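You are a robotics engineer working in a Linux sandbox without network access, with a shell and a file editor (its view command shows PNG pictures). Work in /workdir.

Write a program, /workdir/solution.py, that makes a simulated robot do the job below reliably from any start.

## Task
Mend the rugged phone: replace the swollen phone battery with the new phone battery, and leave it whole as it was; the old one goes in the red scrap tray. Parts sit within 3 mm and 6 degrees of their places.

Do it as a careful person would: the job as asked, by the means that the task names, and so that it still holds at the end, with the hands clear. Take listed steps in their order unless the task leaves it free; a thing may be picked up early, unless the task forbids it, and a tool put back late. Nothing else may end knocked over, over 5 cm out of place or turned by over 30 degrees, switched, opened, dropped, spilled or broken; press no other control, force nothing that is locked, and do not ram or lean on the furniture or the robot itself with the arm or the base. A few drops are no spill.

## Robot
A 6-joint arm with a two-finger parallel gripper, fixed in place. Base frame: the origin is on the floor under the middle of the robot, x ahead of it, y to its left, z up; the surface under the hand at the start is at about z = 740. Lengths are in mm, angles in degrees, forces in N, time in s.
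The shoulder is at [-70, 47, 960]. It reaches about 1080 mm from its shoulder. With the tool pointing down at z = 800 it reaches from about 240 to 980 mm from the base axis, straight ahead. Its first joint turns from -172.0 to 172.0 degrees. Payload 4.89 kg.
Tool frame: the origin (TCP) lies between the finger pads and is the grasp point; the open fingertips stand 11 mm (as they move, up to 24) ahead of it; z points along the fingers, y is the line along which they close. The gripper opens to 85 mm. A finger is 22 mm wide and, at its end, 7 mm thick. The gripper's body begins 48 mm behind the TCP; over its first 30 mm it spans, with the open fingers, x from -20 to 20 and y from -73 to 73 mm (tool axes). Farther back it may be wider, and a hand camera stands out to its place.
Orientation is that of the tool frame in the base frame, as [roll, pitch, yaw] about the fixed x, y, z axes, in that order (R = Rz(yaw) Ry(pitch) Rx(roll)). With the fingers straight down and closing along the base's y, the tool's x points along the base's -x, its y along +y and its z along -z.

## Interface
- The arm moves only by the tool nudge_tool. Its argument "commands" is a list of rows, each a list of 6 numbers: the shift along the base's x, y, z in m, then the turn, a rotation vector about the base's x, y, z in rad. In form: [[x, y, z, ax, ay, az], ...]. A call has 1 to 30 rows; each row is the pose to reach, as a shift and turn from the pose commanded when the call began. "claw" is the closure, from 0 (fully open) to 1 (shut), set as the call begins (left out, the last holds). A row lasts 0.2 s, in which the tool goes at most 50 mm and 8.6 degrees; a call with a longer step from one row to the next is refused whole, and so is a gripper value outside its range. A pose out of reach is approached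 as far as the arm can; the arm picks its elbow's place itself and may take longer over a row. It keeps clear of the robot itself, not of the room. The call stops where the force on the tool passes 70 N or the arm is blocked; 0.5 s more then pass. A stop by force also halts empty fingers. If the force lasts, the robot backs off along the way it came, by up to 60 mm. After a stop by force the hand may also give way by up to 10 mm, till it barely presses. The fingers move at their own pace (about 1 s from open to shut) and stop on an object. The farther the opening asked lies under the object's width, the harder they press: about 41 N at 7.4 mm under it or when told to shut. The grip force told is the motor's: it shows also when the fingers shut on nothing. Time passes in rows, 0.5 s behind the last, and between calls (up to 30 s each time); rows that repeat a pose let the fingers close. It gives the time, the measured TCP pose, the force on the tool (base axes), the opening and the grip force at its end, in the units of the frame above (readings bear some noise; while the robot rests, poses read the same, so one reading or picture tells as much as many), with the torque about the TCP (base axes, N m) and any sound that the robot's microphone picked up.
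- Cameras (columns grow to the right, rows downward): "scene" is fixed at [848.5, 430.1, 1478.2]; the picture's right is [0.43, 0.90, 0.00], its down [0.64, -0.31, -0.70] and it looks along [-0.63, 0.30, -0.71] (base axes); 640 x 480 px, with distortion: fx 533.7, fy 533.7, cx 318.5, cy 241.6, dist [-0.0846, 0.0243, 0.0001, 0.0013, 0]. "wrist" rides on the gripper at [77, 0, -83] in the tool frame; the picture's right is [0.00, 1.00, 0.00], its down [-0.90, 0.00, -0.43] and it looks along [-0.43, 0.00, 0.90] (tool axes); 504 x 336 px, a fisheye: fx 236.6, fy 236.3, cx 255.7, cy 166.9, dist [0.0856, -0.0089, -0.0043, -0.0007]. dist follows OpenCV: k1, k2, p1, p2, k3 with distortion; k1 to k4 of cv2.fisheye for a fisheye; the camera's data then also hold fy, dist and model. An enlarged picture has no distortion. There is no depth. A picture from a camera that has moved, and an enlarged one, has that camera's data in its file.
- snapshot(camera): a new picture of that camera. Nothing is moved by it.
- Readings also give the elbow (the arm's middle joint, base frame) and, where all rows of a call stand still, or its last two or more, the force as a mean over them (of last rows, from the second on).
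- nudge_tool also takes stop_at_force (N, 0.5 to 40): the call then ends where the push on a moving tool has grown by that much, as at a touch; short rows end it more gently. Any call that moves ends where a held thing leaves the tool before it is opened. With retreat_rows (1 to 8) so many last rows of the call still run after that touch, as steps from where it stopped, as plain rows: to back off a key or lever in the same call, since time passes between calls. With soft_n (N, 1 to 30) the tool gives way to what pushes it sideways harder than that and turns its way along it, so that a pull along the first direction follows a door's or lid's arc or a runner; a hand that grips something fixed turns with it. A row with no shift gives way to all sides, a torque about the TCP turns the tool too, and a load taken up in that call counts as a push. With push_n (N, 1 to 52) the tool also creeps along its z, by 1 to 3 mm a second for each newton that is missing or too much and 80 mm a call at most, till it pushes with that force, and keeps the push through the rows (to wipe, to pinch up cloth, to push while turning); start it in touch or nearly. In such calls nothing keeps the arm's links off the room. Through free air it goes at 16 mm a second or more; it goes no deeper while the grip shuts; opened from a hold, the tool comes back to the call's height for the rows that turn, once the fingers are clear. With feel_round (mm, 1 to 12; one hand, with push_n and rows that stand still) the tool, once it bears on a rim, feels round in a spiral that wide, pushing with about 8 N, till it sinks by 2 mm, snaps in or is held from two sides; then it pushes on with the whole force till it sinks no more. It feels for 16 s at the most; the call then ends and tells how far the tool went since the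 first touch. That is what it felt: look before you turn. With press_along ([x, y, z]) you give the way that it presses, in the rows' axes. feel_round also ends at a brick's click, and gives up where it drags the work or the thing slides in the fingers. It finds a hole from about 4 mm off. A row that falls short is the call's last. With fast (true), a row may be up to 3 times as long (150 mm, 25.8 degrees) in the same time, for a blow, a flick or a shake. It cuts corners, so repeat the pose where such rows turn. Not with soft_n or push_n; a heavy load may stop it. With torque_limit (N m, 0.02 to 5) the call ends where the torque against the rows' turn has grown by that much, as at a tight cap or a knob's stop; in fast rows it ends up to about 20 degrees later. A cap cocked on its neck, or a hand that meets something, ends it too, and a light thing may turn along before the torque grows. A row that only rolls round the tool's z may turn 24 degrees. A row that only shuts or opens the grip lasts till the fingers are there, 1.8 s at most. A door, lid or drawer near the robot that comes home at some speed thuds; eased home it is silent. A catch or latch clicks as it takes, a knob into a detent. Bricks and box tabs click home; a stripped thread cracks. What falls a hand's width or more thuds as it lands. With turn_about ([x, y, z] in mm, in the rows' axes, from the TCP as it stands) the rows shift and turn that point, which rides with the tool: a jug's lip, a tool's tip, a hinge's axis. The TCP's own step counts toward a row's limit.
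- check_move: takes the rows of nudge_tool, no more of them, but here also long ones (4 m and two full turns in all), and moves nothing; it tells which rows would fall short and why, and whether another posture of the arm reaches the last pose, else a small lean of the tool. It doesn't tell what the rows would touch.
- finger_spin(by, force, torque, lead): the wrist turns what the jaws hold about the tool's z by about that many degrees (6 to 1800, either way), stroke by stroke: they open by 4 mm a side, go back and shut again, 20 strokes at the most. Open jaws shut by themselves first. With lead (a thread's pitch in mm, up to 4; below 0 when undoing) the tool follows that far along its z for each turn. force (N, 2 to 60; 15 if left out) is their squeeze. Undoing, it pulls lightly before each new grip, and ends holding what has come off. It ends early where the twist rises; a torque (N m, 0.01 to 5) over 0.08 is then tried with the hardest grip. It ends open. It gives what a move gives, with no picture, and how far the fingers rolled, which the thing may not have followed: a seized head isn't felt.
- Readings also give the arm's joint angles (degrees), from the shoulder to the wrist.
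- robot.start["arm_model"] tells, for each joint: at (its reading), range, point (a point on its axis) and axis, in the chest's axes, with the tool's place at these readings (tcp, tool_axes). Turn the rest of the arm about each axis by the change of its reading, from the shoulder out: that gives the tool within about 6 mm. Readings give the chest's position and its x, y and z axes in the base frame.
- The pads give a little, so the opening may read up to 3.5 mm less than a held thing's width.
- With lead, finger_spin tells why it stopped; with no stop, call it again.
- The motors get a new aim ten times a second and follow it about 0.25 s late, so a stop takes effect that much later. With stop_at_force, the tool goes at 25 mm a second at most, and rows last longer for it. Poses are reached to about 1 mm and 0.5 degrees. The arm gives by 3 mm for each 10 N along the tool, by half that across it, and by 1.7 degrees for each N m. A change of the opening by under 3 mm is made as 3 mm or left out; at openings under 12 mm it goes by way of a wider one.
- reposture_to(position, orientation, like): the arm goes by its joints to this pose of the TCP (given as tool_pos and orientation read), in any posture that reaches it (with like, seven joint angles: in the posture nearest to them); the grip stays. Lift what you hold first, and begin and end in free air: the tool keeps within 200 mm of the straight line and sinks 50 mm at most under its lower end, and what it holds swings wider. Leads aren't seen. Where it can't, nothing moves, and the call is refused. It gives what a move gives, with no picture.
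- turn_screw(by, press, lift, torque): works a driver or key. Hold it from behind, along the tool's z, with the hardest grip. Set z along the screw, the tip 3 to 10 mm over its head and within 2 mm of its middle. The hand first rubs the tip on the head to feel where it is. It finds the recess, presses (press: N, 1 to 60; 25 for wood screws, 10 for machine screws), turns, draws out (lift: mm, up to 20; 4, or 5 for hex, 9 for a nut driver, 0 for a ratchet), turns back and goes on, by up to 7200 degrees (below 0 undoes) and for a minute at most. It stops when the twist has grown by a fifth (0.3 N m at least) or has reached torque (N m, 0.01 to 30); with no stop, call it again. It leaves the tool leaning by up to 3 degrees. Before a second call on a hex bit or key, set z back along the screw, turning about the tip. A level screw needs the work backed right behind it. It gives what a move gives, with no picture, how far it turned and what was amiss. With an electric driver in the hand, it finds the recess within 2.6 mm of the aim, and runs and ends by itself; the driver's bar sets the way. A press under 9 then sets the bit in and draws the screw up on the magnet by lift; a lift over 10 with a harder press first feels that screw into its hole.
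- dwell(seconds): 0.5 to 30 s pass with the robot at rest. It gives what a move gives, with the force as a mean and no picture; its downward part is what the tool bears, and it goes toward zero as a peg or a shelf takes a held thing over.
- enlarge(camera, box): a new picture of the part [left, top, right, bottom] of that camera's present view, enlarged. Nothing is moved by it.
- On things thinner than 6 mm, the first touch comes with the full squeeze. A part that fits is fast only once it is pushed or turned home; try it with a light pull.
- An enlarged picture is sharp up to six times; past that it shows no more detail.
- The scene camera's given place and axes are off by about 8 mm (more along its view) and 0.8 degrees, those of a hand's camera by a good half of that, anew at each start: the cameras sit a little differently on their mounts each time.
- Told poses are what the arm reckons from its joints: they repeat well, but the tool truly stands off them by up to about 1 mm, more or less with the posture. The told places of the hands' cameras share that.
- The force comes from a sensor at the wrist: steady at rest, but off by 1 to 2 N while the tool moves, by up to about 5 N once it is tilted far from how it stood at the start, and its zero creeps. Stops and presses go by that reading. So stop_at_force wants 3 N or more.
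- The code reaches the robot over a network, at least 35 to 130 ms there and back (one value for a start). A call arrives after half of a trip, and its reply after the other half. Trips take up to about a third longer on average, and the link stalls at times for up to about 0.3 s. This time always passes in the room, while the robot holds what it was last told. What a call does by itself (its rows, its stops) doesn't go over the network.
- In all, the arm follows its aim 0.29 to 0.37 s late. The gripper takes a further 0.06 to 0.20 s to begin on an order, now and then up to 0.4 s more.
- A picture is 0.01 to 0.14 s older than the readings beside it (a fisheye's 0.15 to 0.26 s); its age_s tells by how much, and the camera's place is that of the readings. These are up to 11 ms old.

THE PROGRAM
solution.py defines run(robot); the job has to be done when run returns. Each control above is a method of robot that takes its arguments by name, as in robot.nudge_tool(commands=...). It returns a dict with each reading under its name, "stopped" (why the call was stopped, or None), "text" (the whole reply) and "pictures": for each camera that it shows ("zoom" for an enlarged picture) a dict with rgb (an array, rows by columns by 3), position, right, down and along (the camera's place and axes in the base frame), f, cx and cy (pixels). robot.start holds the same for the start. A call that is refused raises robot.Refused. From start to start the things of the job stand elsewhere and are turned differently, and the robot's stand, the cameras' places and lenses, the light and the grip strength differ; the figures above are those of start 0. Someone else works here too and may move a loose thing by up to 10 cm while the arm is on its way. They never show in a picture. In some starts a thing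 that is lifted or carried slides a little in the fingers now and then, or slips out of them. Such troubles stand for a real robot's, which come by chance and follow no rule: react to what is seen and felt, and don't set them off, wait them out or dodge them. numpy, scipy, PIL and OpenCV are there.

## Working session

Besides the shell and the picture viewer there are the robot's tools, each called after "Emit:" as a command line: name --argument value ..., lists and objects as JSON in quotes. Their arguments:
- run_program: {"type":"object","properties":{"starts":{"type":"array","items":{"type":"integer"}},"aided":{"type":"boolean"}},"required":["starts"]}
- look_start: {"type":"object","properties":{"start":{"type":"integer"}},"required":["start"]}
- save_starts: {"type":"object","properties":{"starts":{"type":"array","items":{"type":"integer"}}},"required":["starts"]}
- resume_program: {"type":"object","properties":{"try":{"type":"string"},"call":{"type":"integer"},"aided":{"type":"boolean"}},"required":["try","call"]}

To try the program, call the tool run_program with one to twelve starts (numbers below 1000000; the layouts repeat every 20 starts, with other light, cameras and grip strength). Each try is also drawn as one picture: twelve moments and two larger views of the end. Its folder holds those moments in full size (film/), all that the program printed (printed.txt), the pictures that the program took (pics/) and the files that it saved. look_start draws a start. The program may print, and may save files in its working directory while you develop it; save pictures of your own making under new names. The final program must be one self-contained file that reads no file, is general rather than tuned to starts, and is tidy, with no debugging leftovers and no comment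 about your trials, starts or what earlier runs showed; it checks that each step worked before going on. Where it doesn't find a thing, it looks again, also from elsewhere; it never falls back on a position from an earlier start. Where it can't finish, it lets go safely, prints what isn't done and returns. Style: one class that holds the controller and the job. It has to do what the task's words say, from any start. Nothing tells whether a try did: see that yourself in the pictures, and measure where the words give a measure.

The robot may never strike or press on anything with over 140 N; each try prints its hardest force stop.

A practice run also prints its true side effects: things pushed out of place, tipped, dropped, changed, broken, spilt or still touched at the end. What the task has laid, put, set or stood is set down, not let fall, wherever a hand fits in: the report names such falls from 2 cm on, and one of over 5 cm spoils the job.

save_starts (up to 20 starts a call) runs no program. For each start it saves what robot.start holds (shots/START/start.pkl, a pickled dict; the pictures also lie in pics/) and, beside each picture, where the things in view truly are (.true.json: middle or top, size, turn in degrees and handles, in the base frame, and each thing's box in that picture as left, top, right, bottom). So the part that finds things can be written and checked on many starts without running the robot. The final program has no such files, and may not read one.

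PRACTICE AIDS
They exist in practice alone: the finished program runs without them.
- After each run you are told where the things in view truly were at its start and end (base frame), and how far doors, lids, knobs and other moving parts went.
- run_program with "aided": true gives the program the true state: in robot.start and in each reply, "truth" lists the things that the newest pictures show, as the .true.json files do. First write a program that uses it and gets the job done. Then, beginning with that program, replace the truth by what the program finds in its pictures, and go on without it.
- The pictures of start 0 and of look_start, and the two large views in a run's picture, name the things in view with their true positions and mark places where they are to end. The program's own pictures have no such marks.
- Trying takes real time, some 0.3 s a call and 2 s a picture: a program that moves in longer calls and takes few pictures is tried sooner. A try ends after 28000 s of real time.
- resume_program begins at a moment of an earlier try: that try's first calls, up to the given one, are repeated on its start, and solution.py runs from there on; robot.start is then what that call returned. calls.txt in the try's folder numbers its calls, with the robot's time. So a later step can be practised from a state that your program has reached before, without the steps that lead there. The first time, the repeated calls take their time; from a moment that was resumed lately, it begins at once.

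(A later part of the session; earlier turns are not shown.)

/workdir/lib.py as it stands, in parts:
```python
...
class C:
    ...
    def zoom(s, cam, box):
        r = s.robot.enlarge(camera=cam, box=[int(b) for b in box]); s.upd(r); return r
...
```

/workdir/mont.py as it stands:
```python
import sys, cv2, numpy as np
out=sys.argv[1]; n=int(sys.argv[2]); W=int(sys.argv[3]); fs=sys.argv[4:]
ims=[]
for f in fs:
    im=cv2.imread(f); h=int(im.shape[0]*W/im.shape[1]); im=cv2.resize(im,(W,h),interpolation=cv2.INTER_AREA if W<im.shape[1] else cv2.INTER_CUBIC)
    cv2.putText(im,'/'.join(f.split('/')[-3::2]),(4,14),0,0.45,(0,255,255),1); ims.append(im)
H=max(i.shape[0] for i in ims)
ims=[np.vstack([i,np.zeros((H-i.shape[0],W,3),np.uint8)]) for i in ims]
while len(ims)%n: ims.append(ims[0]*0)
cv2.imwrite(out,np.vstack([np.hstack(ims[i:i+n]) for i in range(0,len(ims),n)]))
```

Emit:
resume_program --try "runs/007_start12" --call 102 --aided true

```text
start 12: the program ran to its end; ended at 251 s after 65 calls; force stops 0; side effects: none; picture: runs/009_start12/film.png
truly, at the start (base frame, mm): new phone battery middle [349.0, 718.0, 744.0], turned -20.0 degrees; phone back cover middle [310.0, 595.0, 776.0], turned 0.0 degrees; red scrap tray top [535.0, 610.0, 744.0], turned 0.0 degrees
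truly, at the end (base frame, mm): new phone battery middle [349.0, 718.0, 744.0], turned -20.0 degrees; battery connector middle [166.0, 530.0, 745.0], turned 0.0 degrees; connector shield middle [164.0, 440.0, 746.0], turned 0.0 degrees; phone back cover middle [381.0, 398.0, 753.0], turned 0.0 degrees; swollen phone battery middle [535.0, 610.0, 748.0], turned 0.0 degrees; red scrap tray top [535.0, 610.0, 744.0], turned 0.0 degrees; scrap tray middle [535.0, 610.0, 751.0], turned 0.0 degrees; speed controller middle [735.0, 570.0, 744.0], turned 0.0 degrees
8.2] o [179.9, 10.0, -90.1] F [0.3, 0.4, 0.6] T [-0.07, 0.06, 0.0] op 85.2 g 0.1 stop None []
VIEW [166, 530, 748] 90 10
 t 214.3 p [174.2, 530.4, 817.4] cmd [174.2 530.  818.2] o [-180.0, 9.9, -0.1] F [-0.6, 0.4, 0.8] T [-0.03, -0.09, 0.03] op 85.2 g 0.1 stop None []
VIEW [166, 530, 748] 180 10
 t 217.9 p [165.5, 563.3, 830.1] cmd [166.  563.4 830.2] o [179.8, -25.0, -90.1] F [-0.3, -0.4, 0.5] T [0.12, -0.03, 0.02] op 85.2 g 0.1 stop None []
VIEW [166, 530, 748] 90 -25
 t 220.1 p [166.0, 530.0, 899.4] cmd [166. 530. 900.] o [179.8, -0.1, -134.9] F [-0.5, 0.1, 0.4] T [0.01, -0.04, -0.03] op 85.2 g 0.0 stop None []
 t 222.8 p [379.8, 729.3, 859.3] cmd [380.2 729.4 860.2] o [180.0, -25.0, -159.8] F [-1.1, -0.4, 0.8] T [0.12, -0.19, 0.01] op 85.2 g 0.0 stop None []
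VIEW [349, 718, 748] 20 -25
 t 225.4 p [335.9, 695.7, 842.5] cmd [336.2 695.8 842.7] o [179.9, 10.0, -119.9] F [0.3, 0.5, 0.3] T [-0.09, 0.06, 0.0] op 85.2 g 0.0 stop None []
VIEW [349, 718, 748] 60 10
 t 228.2 p [361.6, 696.0, 841.9] cmd [361.8 695.8 842.7] o [179.9, 9.8, -60.2] F [-0.5, -0.1, 0.3] T [0.0, -0.07, -0.03] op 85.2 g 0.0 stop None []
VIEW [349, 718, 748] 120 10
 t 230.6 p [348.8, 751.4, 859.9] cmd [349.  751.2 860.2] o [-179.9, -25.1, -90.0] F [-0.5, 0.2, 0.1] T [0.01, -0.06, 0.03] op 85.2 g 0.1 stop None []
VIEW [349, 718, 748] 90 -25
 t 232.8 p [348.0, 599.5, 899.3] cmd [349. 600. 900.] o [179.6, 0.1, -134.9] F [0.0, 0.7, 0.4] T [-0.09, 0.02, -0.01] op 85.2 g 0.0 stop None []
 t 235.7 p [411.6, 386.9, 897.2] cmd [412.  386.7 897.2] o [179.8, -25.1, 160.1] F [-0.7, 0.1, -0.2] T [0.04, -0.06, -0.02] op 85.2 g 0.1 stop None []
VIEW [381, 398, 755] -20 -25
 t 238.1 p [337.8, 398.1, 873.7] cmd [338.  398.  874.1] o [179.9, 10.0, 179.9] F [0.6, -0.3, 0.0] T [0.04, 0.09, -0.01] op 85.2 g 0.1 stop None []
VIEW [381, 398, 755] 0 10
 t 241.7 p [380.6, 355.2, 873.8] cmd [381.  355.  874.1] o [180.0, 10.1, -89.9] F [-0.6, 0.4, 0.5] T [-0.06, -0.09, -0.03] op 85.2 g 0.0 stop None []
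VIEW [381, 398, 755] 90 10
 t 245.3 p [423.4, 398.2, 873.6] cmd [424.  398.  874.1] o [-179.9, 9.9, 0.0] F [-0.6, -0.3, 0.7] T [0.06, -0.11, -0.01] op 85.2 g 0.2 stop None []
VIEW [381, 398, 755] 180 10
 t 248.8 p [380.6, 431.2, 896.9] cmd [381.  431.  897.2] o [179.9, -25.2, -89.8] F [0.3, -0.1, 0.3] T [0.08, 0.05, 0.0] op 85.2 g 0.1 stop None []
VIEW [381, 398, 755] 90 -25
 t 251.0 p [380.7, 397.8, 899.4] cmd [381. 398. 900.] o [179.7, 0.1, -135.1] F [0.4, 0.1, 0.6] T [-0.03, 0.08, 0.01] op 85.2 g 0.1 stop None []
```

```bash
cd /workdir; d=$(ls -d runs/* | tail -1); echo $d; grep -c stopped $d/printed.txt; ls $d/pics/*.png | xargs -n1 basename | tr '\n' ' '; cat $(ls $d/pics/*zoom.json | tail -1);  python3 mont.py v/m.png 6 320 $(ls $d/pics/*zoom.png | tail -29)
```

```text
runs/009_start12
0
129_zoom.png 132_zoom.png 134_zoom.png 137_zoom.png 139_zoom.png 141_zoom.png 145_zoom.png 147_zoom.png 150_zoom.png 152_zoom.png 154_zoom.png 158_zoom.png 160_zoom.png 162_zoom.png 165_zoom.png 167_zoom.png 170_zoom.png 173_zoom.png 175_zoom.png 177_zoom.png 179_zoom.png 183_zoom.png 185_zoom.png 187_zoom.png 189_zoom.png 193_zoom.png 195_zoom.png 197_zoom.png 200_zoom.png 202_zoom.png {"position": [381.5, 396.4, 1005.2], "right": [-1.0, -0.0034, 0.0016], "down": [-0.0034, 1.0, 0.006], "along": [-0.0016, 0.006, -1.0], "f": 541.1, "cx": 253.7, "cy": 251.5, "age_s": 0.196}
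```

View /workdir/v/m.png

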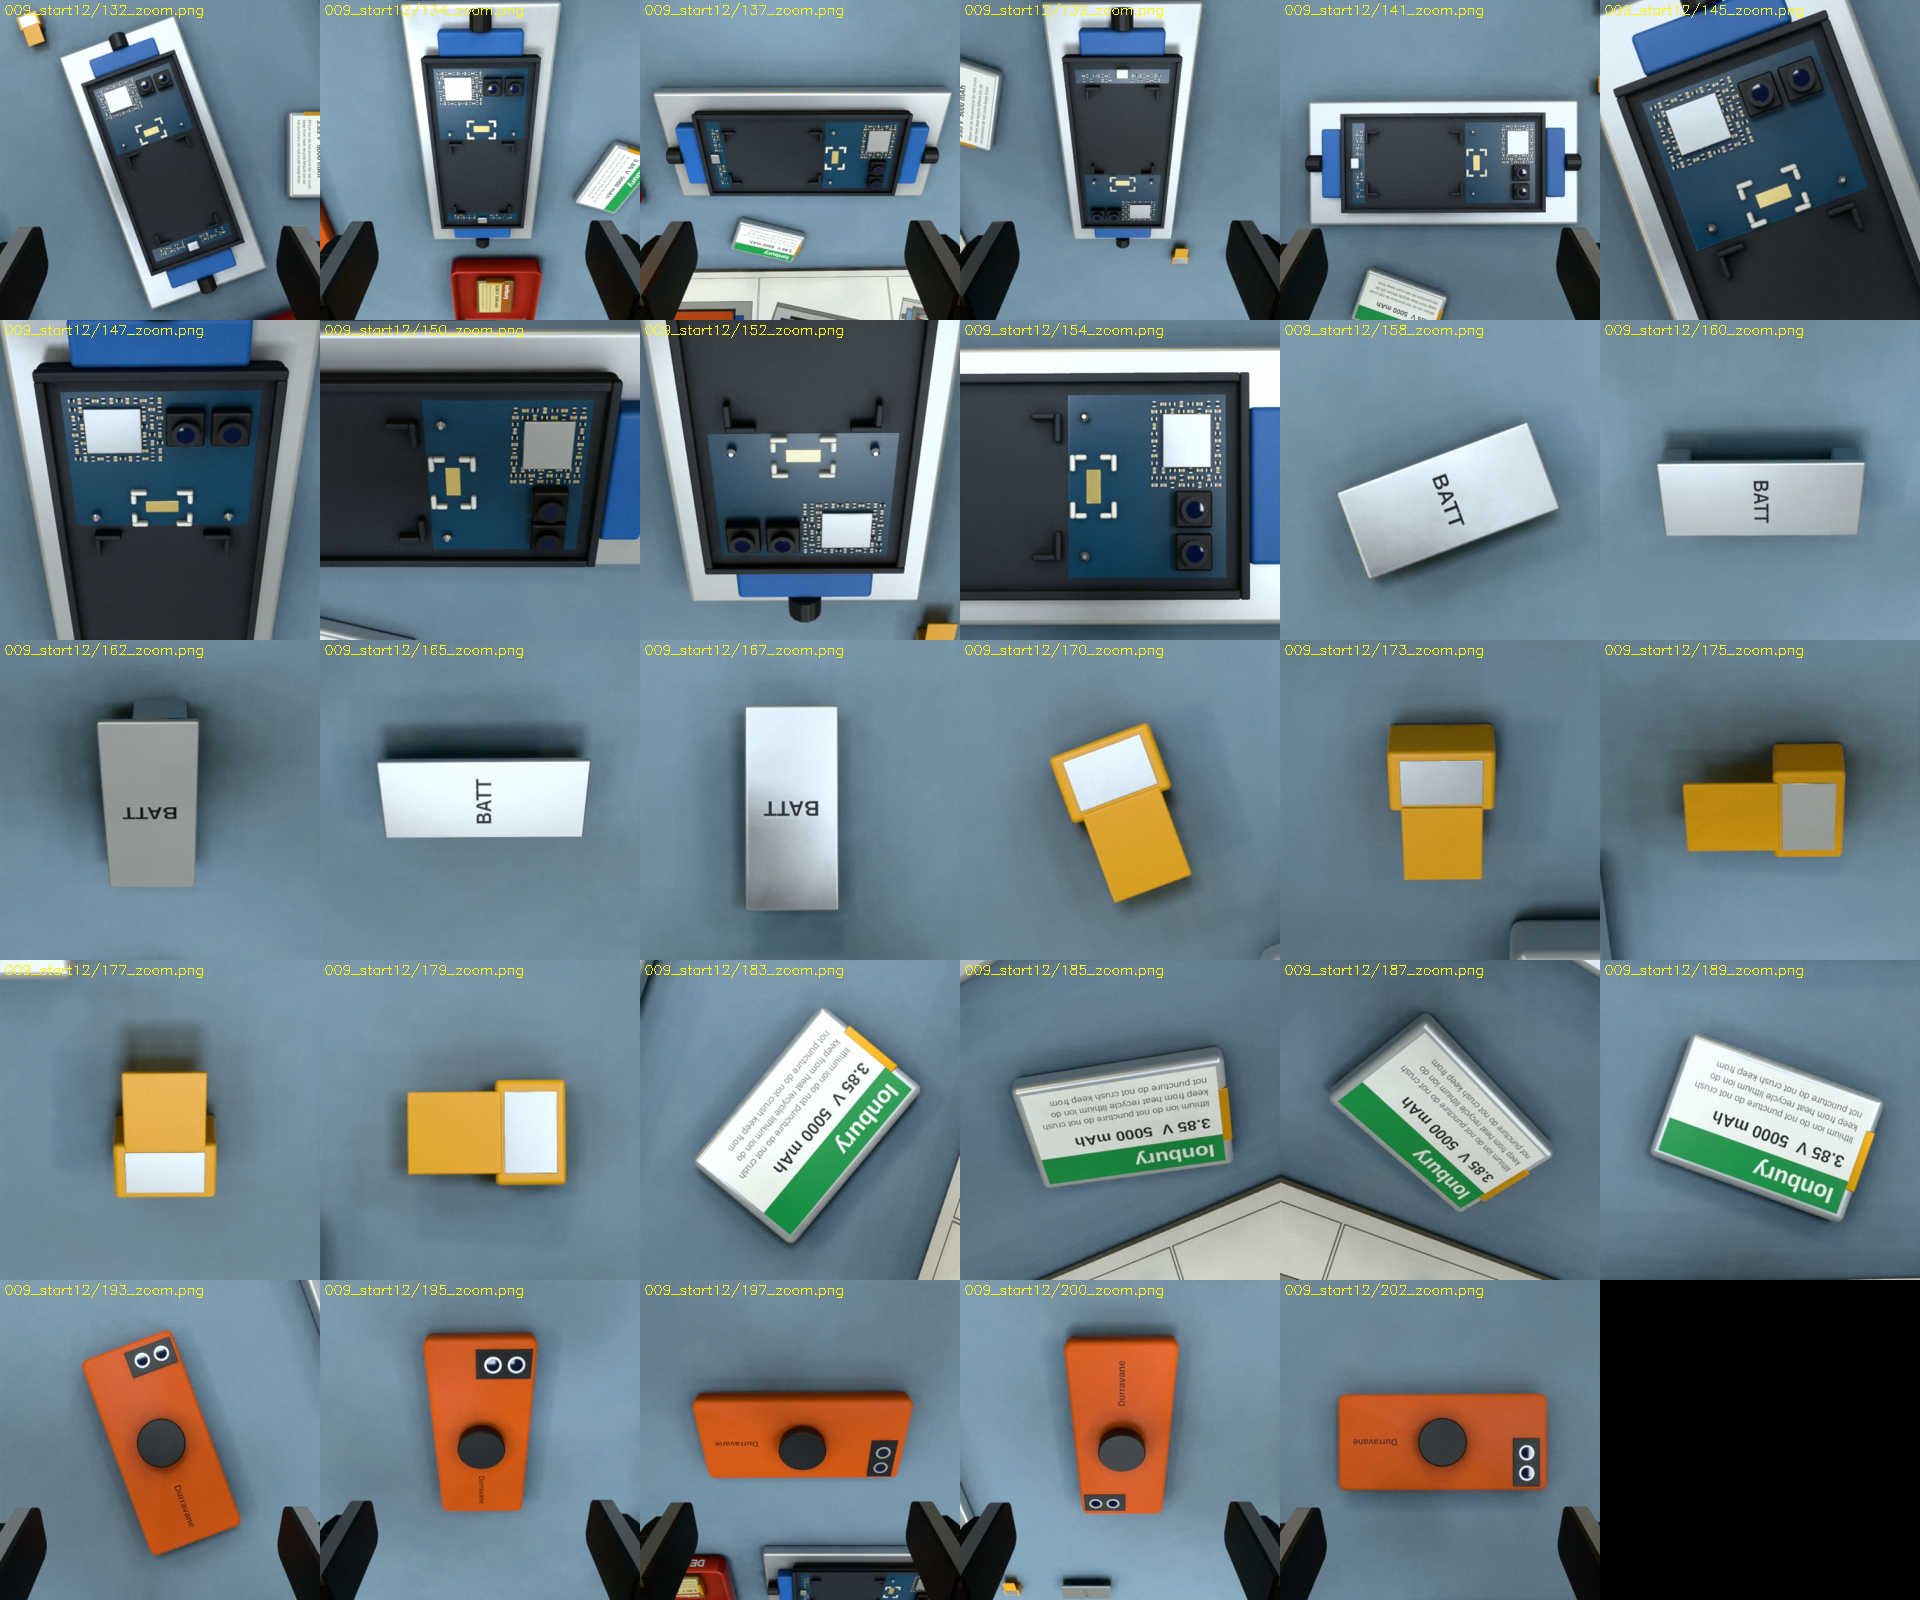

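```bash
cd /workdir; cat > dev.py <<'E'
import numpy as np, cv2, json, glob
from scipy.spatial.transform import Rotation as Rot
def load(f):
    d=json.load(open(f[:-4]+'.json')); d['rgb']=cv2.imread(f)[:,:,::-1].copy()
    for k in ('position','right','down','along'): d[k]=np.array(d[k],float)
    return d
def pose(d,dl):
    R=np.c_[d['right'],d['down'],d['along']]; u,_,v=np.linalg.svd(R); R=u@v
    return d['position']+R@dl[:3], R@Rot.from_rotvec(np.radians(dl[3:6])).as_matrix()
def proj(d,X,dl):
    c,R=pose(d,dl); v=(X-c)@R; f=d['f']*(1+(dl[6]/100 if len(dl)>6 else 0))
    return np.stack([f*v[...,0]/v[...,2]+d['cx'],f*v[...,1]/v[...,2]+d['cy']],-1)
def grid(ctr,half,res,yaw=0):
    xs=np.arange(-half[0],half[0]+1e-6,res); ys=np.arange(half[1],-half[1]-1e-6,-res)
    x,y=np.meshgrid(xs,ys); c,s=np.cos(np.radians(yaw)),np.sin(np.radians(yaw))
    return np.stack([ctr[0]+c*x-s*y,ctr[1]+s*x+c*y,x*0+ctr[2]],-1)
def rect(d,G,dl):
    u=proj(d,G,dl).astype(np.float32)
    return cv2.remap(d['rgb'],u[...,0],u[...,1],cv2.INTER_CUBIC),u
E
cat > ba.py <<'E'
from dev import *
from scipy.optimize import least_squares
import pickle
fs=sorted(glob.glob('runs/009_start12/pics/*zoom.png'))[1:]
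groups=[(fs[0:5],(310,595,762),(85,40),.2),(fs[5:10],(265,595,762),(40,36),.1),(fs[10:15],(164,440,752),(16,30),.1),(fs[20:24],(349,718,749),(42,38),.12),(fs[24:29],(381,398,755),(80,38),.2)]
sift=cv2.SIFT_create(contrastThreshold=0.02)
pairs=[]
for gi,(f,ctr,half,res) in enumerate(groups):
    G=grid(ctr,half,res); D=[load(x) for x in f]; K=[]
    for d in D:
        im,u=rect(d,G,np.zeros(6)); k,de=sift.detectAndCompute(cv2.cvtColor(im,cv2.COLOR_RGB2GRAY),None)
        p=np.array([q.pt for q in k],np.float32)-0.25
        K.append((p,de,cv2.remap(u,p[None,:,0],p[None,:,1],cv2.INTER_LINEAR)[0]))
    for i in range(len(D)):
        for j in range(i):
            m=[a for a,b in cv2.BFMatcher().knnMatch(K[i][1],K[j][1],k=2) if a.distance<.75*b.distance]
            a=np.array([x.queryIdx for x in m],int); b=np.array([x.trainIdx for x in m],int)
            if len(a)<6: continue
            M,inl=cv2.estimateAffinePartial2D(K[i][0][a],K[j][0][b],ransacReprojThreshold=0.5/res); inl=inl[:,0]>0
            if inl.sum()>=6 and abs(M[0,1])<.05 and M[0,0]>.9: pairs.append((gi,D[i],D[j],K[i][2][a[inl]],K[j][2][b[inl]]))
def rays(d,u,dl):
    c,R=pose(d,dl); f=d['f']*(1+dl[6]/100); v=np.c_[(u[:,0]-d['cx'])/f,(u[:,1]-d['cy'])/f,np.ones(len(u))]@R.T
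    return c,v
def hit(d,u,dl,z):
    c,v=rays(d,u,dl); return (c+v*((z-c[2])/v[:,2])[:,None])[:,:2]
def res(x,show=False):
    out=[]
    for gi,a,b,ua,ub in pairs:
        e=hit(a,ua,x,x[7+gi])-hit(b,ub,x,x[7+gi]); out.append(e.ravel()/np.sqrt(len(e)/10))
        if show: print(gi,len(e),np.median(e,0).round(2),end=' | ')
    return np.concatenate(out+[[x[6]*PF]])
for PF in (100,0.01):
    x0=np.r_[np.zeros(7),[g[1][2] for g in groups]]
    r=least_squares(res,x0,loss='soft_l1',f_scale=.1); print(r.x.round(2), r.cost)
    if PF==100: np.save('dl12.npy',r.x[:6]); res(r.x,True); print()
E
python3 ba.py
```

```text
[ 7.6000e-01 -2.1900e+00  4.1200e+00  3.0000e-02 -4.2000e-01  2.1000e-01
 -0.0000e+00  7.6333e+02  7.6284e+02  7.5230e+02  7.4911e+02  7.5605e+02] 14.142194115363093
0 54 [-0.17  0.2 ] | 0 36 [-0.17  0.18] | 0 26 [0.1 0. ] | 0 18 [-0.1   0.27] | 0 22 [0.12 0.02] | 0 177 [-0.06  0.06] | 0 57 [ 0.09 -0.11] | 0 36 [ 0.1  -0.18] | 0 15 [ 0.13 -0.15] | 1 76 [ 0.13 -0.22] | 1 30 [-0.   -0.15] | 1 17 [-0.12  0.09] | 1 59 [ 0.08 -0.01] | 1 42 [-0.04  0.22] | 1 27 [0.07 0.12] | 1 176 [0.04 0.27] | 1 63 [-0.09  0.51] | 1 24 [0.02 0.4 ] | 1 54 [-0.05  0.31] | 2 44 [ 0.01 -0.25] | 2 41 [0.01 0.03] | 2 44 [-0.    0.27] | 2 42 [ 0.11 -0.17] | 2 46 [0.1  0.08] | 2 40 [ 0.11 -0.19] | 2 37 [ 0.07 -0.17] | 2 42 [0.06 0.08] | 2 40 [ 0.06 -0.19] | 2 38 [-0.05 -0.01] | 3 319 [-0.13 -0.01] | 3 346 [-0.2  -0.19] | 3 343 [-0.06 -0.19] | 3 431 [ 0.35 -0.14] | 3 387 [ 0.47 -0.13] | 3 402 [0.55 0.05] | 4 18 [-0.12  0.01] | 4 43 [ 0.09 -0.22] | 4 19 [ 0.26 -0.21] | 4 62 [-0.22  0.  ] | 4 17 [-0.05 -0.01] | 4 45 [-0.31  0.18] | 4 61 [-0.25 -0.18] | 4 20 [-0.11 -0.17] | 4 47 [-0.33 -0.02] | 4 59 [-0.02 -0.18] | 
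[ 7.6000e-01 -2.1900e+00  4.0700e+00  3.0000e-02 -4.2000e-01  2.1000e-01
 -7.0000e-02  7.6332e+02  7.6284e+02  7.5230e+02  7.4911e+02  7.5606e+02] 14.141708045566537
```

```bash
cd /workdir; cat > rv.py <<'E'
from dev import *
dl=np.load('dl12.npy')
def panel(f,ctr,half,res,yaw=0,tick=5):
    d=load(f); im,_=rect(d,grid(ctr,half,res,yaw),dl); im=im[:,:,::-1].copy(); o=im.copy()
    for x in np.arange(-(half[0]//tick)*tick,half[0]+.1,tick):
        u=int(round((x+half[0])/res)); cv2.line(o,(u,0),(u,im.shape[0]),(0,255,0),1); cv2.putText(im,'%d'%x,(u+2,12),0,.4,(0,255,255),1)
    for y in np.arange(-(half[1]//tick)*tick,half[1]+.1,tick):
        v=int(round((half[1]-y)/res)); cv2.line(o,(0,v),(im.shape[1],v),(0,255,0),1); cv2.putText(im,'%d'%y,(2,v-2),0,.4,(0,255,255),1)
    return cv2.addWeighted(im,.75,o,.25,0)
def sheet(rows,out):
    W=max(sum(p.shape[1] for p in r) for r in rows); R=[]
    for r in rows:
        H=max(p.shape[0] for p in r); r=np.hstack([np.pad(p,((0,H-p.shape[0]),(0,0),(0,0))) for p in r]); R.append(np.pad(r,((0,0),(0,W-r.shape[1]),(0,0))))
    cv2.imwrite(out,np.vstack(R))
if __name__=='__main__':
    P='runs/009_start12/pics/%d_zoom.png'
    sheet([[panel(P%154,(265,595,762.6),(40,40),.1),panel(P%141,(310,595,762.6),(125,58),.22,tick=10)],
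       [panel(P%167,(164,440,752.3),(16,32),.1),panel(P%179,(166,530,750),(16,14),.05,tick=2),panel(P%189,(349,718,749.1),(40,28),.085,-20)]],'v/m.png')
E
python3 rv.py
```

```text
(no output)
```

View /workdir/v/m.png

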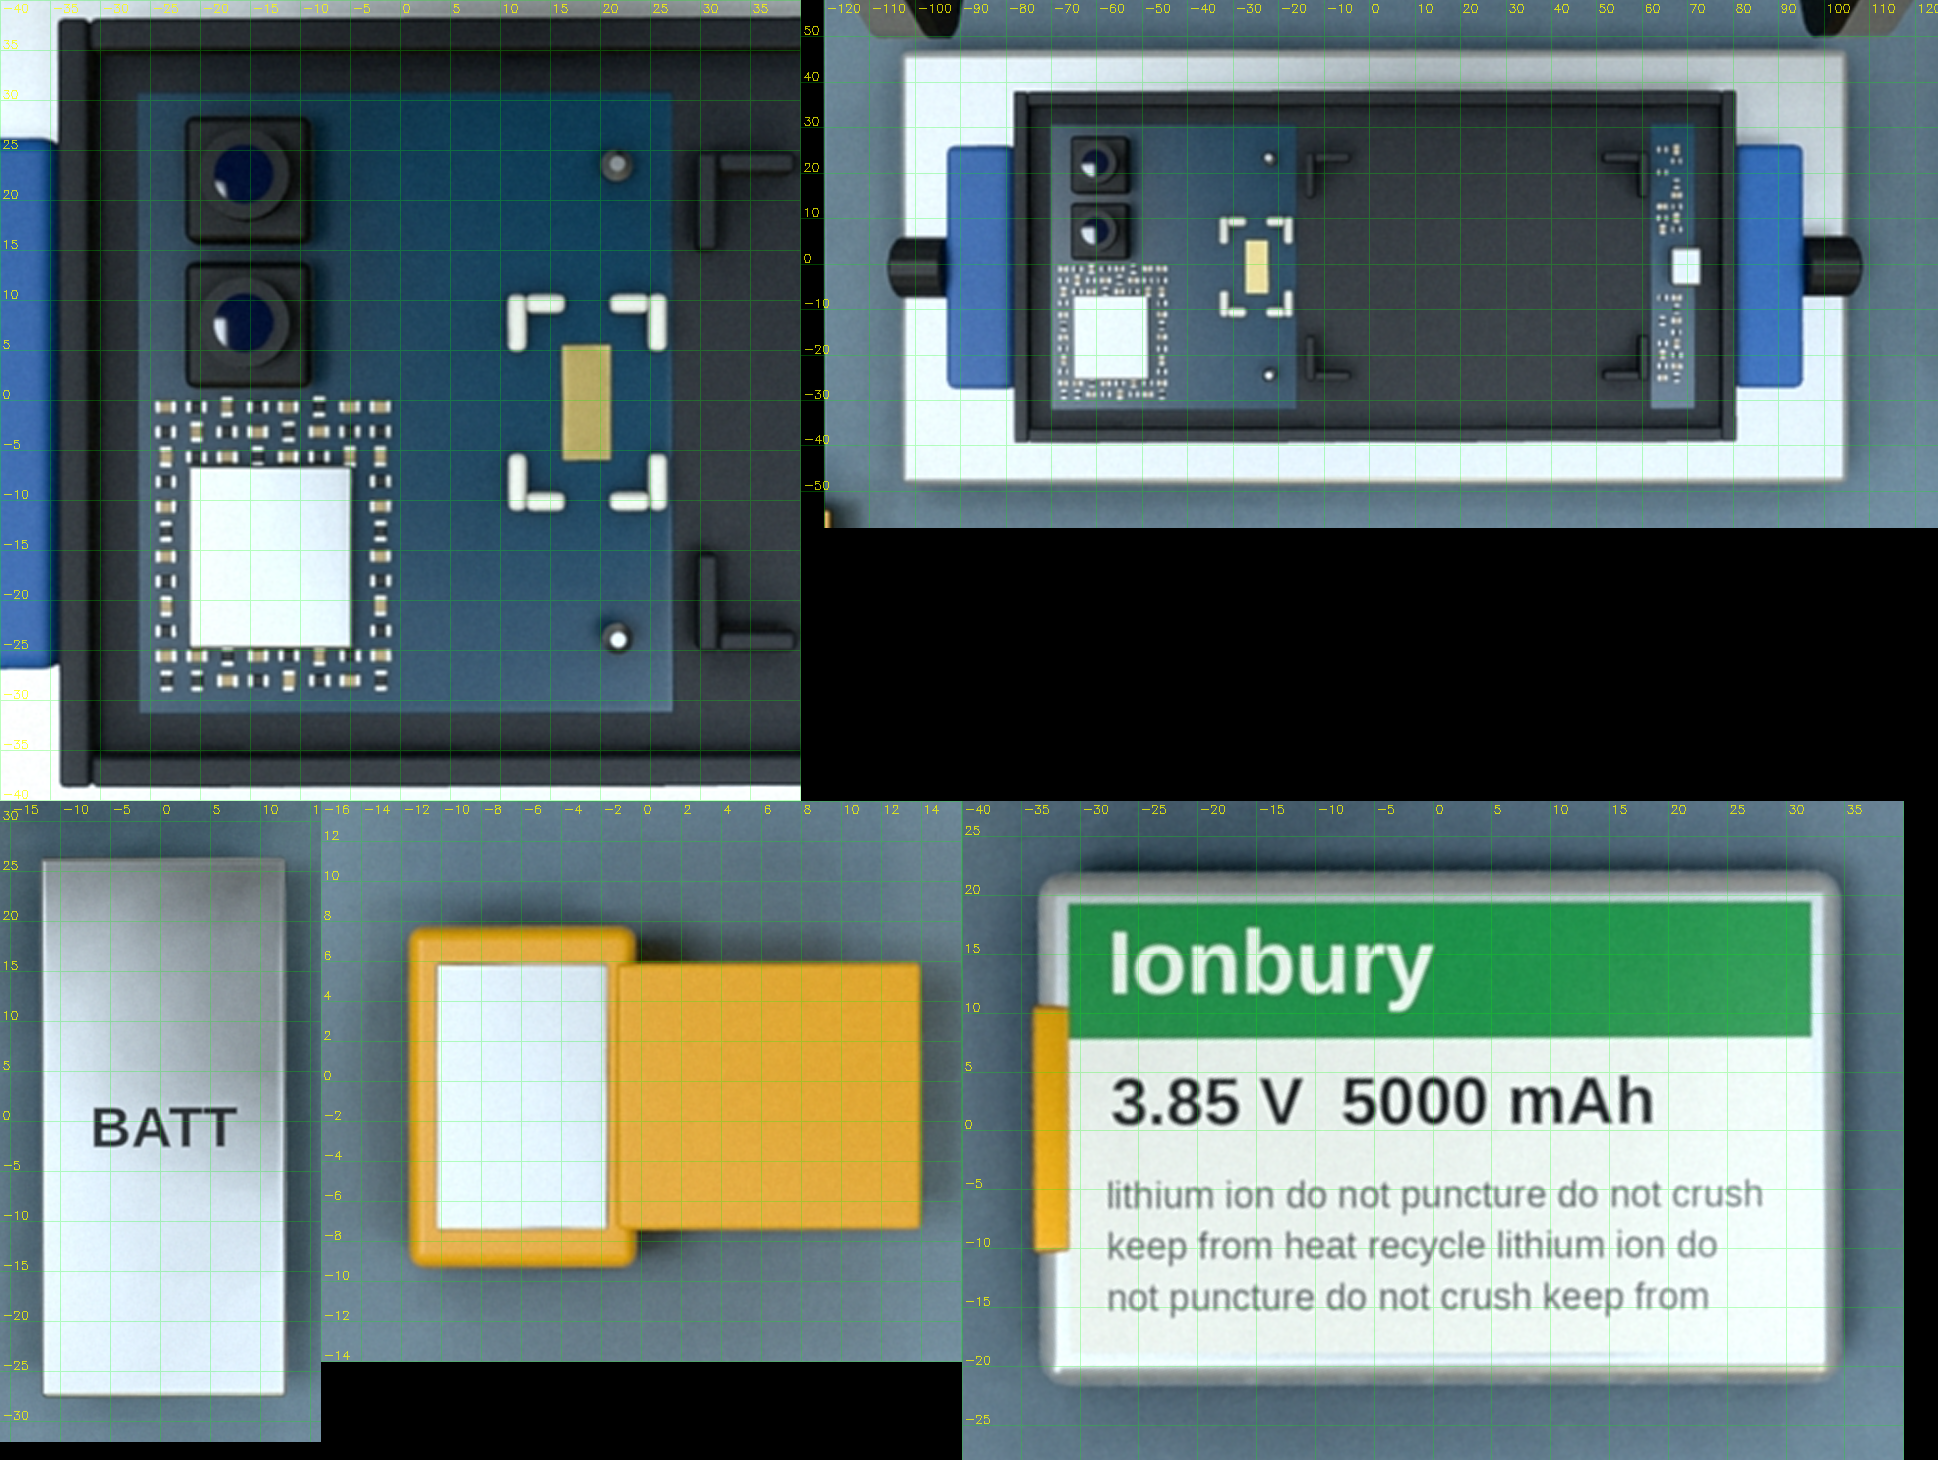

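```bash
cd /workdir; python3 - <<'E'
from rv import *
for f in ('runs/007_start12/pics/127_zoom.png','runs/009_start12/pics/167_zoom.png','runs/009_start12/pics/179_zoom.png','runs/009_start12/pics/202_zoom.png'):
    d=load(f); print(d['rgb'].shape,{k:v for k,v in d.items() if k!='rgb'})
sheet([[panel('runs/007_start12/pics/127_zoom.png',(165,485,751),(25,80),.2,tick=10),panel('runs/009_start12/pics/202_zoom.png',(381,398,755.5),(90,50),.2,tick=10)]],'v/m.png')
E
```

```text
(504, 504, 3) {'position': array([114.1, 484. , 883.6]), 'right': array([-0.002 ,  1.    ,  0.0032]), 'down': array([9.035e-01, 4.000e-04, 4.284e-01]), 'along': array([ 0.4284,  0.0037, -0.9035]), 'f': 375.5, 'cx': 254.6, 'cy': 313.5, 'age_s': 0.183}
(504, 504, 3) {'position': array([160.6, 438.2, 939.7]), 'right': array([-1.0e+00, -1.7e-03,  5.0e-04]), 'down': array([-0.0017,  1.    ,  0.0068]), 'along': array([-5.0e-04,  6.8e-03, -1.0e+00]), 'f': 1095.5, 'cx': 257.7, 'cy': 251.5, 'age_s': 0.186}
(504, 504, 3) {'position': array([166.8, 528. , 938.3]), 'right': array([-1.    ,  0.0024,  0.003 ]), 'down': array([0.0025, 1.    , 0.0096]), 'along': array([-0.003 ,  0.0096, -1.    ]), 'f': 1791.4, 'cx': 265.1, 'cy': 254.6, 'age_s': 0.181}
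(504, 504, 3) {'position': array([ 381.5,  396.4, 1005.2]), 'right': array([-1.    , -0.0034,  0.0016]), 'down': array([-0.0034,  1.    ,  0.006 ]), 'along': array([-0.0016,  0.006 , -1.    ]), 'f': 541.1, 'cx': 253.7, 'cy': 251.5, 'age_s': 0.196}
```

View /workdir/v/m.png

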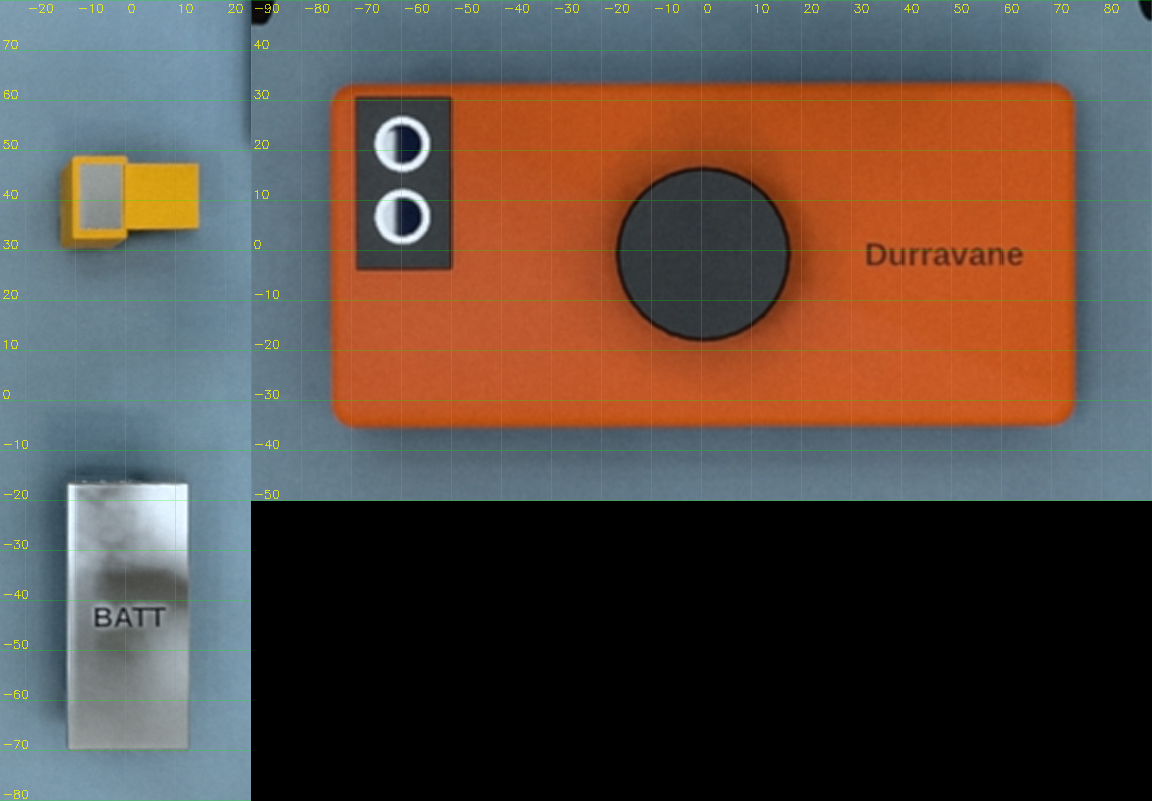

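```bash
cd /workdir; python3 - <<'E'
s=open('ba.py').read()
s=s.replace("(fs[5:10],(265","(fs[5:10]+['runs/007_start12/pics/%03d_zoom.png'%i for i in (60,71,95,124,125)]+['runs/005_start12/pics/%03d_zoom.png'%i for i in (39,40,43,44)],(265")
s=s.replace("(fs[10:15],","(fs[10:15]+['runs/007_start12/pics/127_zoom.png'],")
s=s.replace("out.append(e.ravel()/np.sqrt(len(e)/10))","e=e*np.std(hit(a,ua,x*0,groups[gi][1][2]),0).sum()/np.std(hit(a,ua,x,x[7+gi]),0).sum(); out.append(e.ravel()/np.sqrt(len(e)/10))")
s=s.replace("res(r.x,True); print()","").replace("import pickle","np.set_printoptions(suppress=True)")
open('ba.py','w').write(s)
E
python3 ba.py
```

```text
[  1.22  -2.55  -5.52  -0.02  -0.53   0.43  -0.   762.93 762.63 752.26
 749.07 755.94] 85.16754995820344
[  1.22  -2.56  -5.4   -0.02  -0.53   0.43  -0.09 762.93 762.63 752.26
 749.07 755.94] 85.15850243405703
```

```bash
cd /workdir; python3 - <<'E'
from rv import *
P='runs/009_start12/pics/%d_zoom.png'
sheet([[panel(P%154,(265,595,762.6),(40,40),.1),panel(P%141,(310,595,762.6),(125,58),.22,tick=10)],
   [panel(P%167,(164,440,752.2),(16,32),.1),panel(P%179,(166,530,750),(16,14),.05,tick=2),panel(P%189,(349,718,749.1),(40,28),.085,-20)],
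   [panel(P%202,(381,398,755.9),(85,42),.17,tick=10),panel('runs/005_start12/pics/039_zoom.png',(289,595,774.2),(20,35),.15),panel('runs/007_start12/pics/071_zoom.png',(291,595,772),(20,20),.08,tick=2)]],'v/m.png')
E
```

```text
(no output)
```

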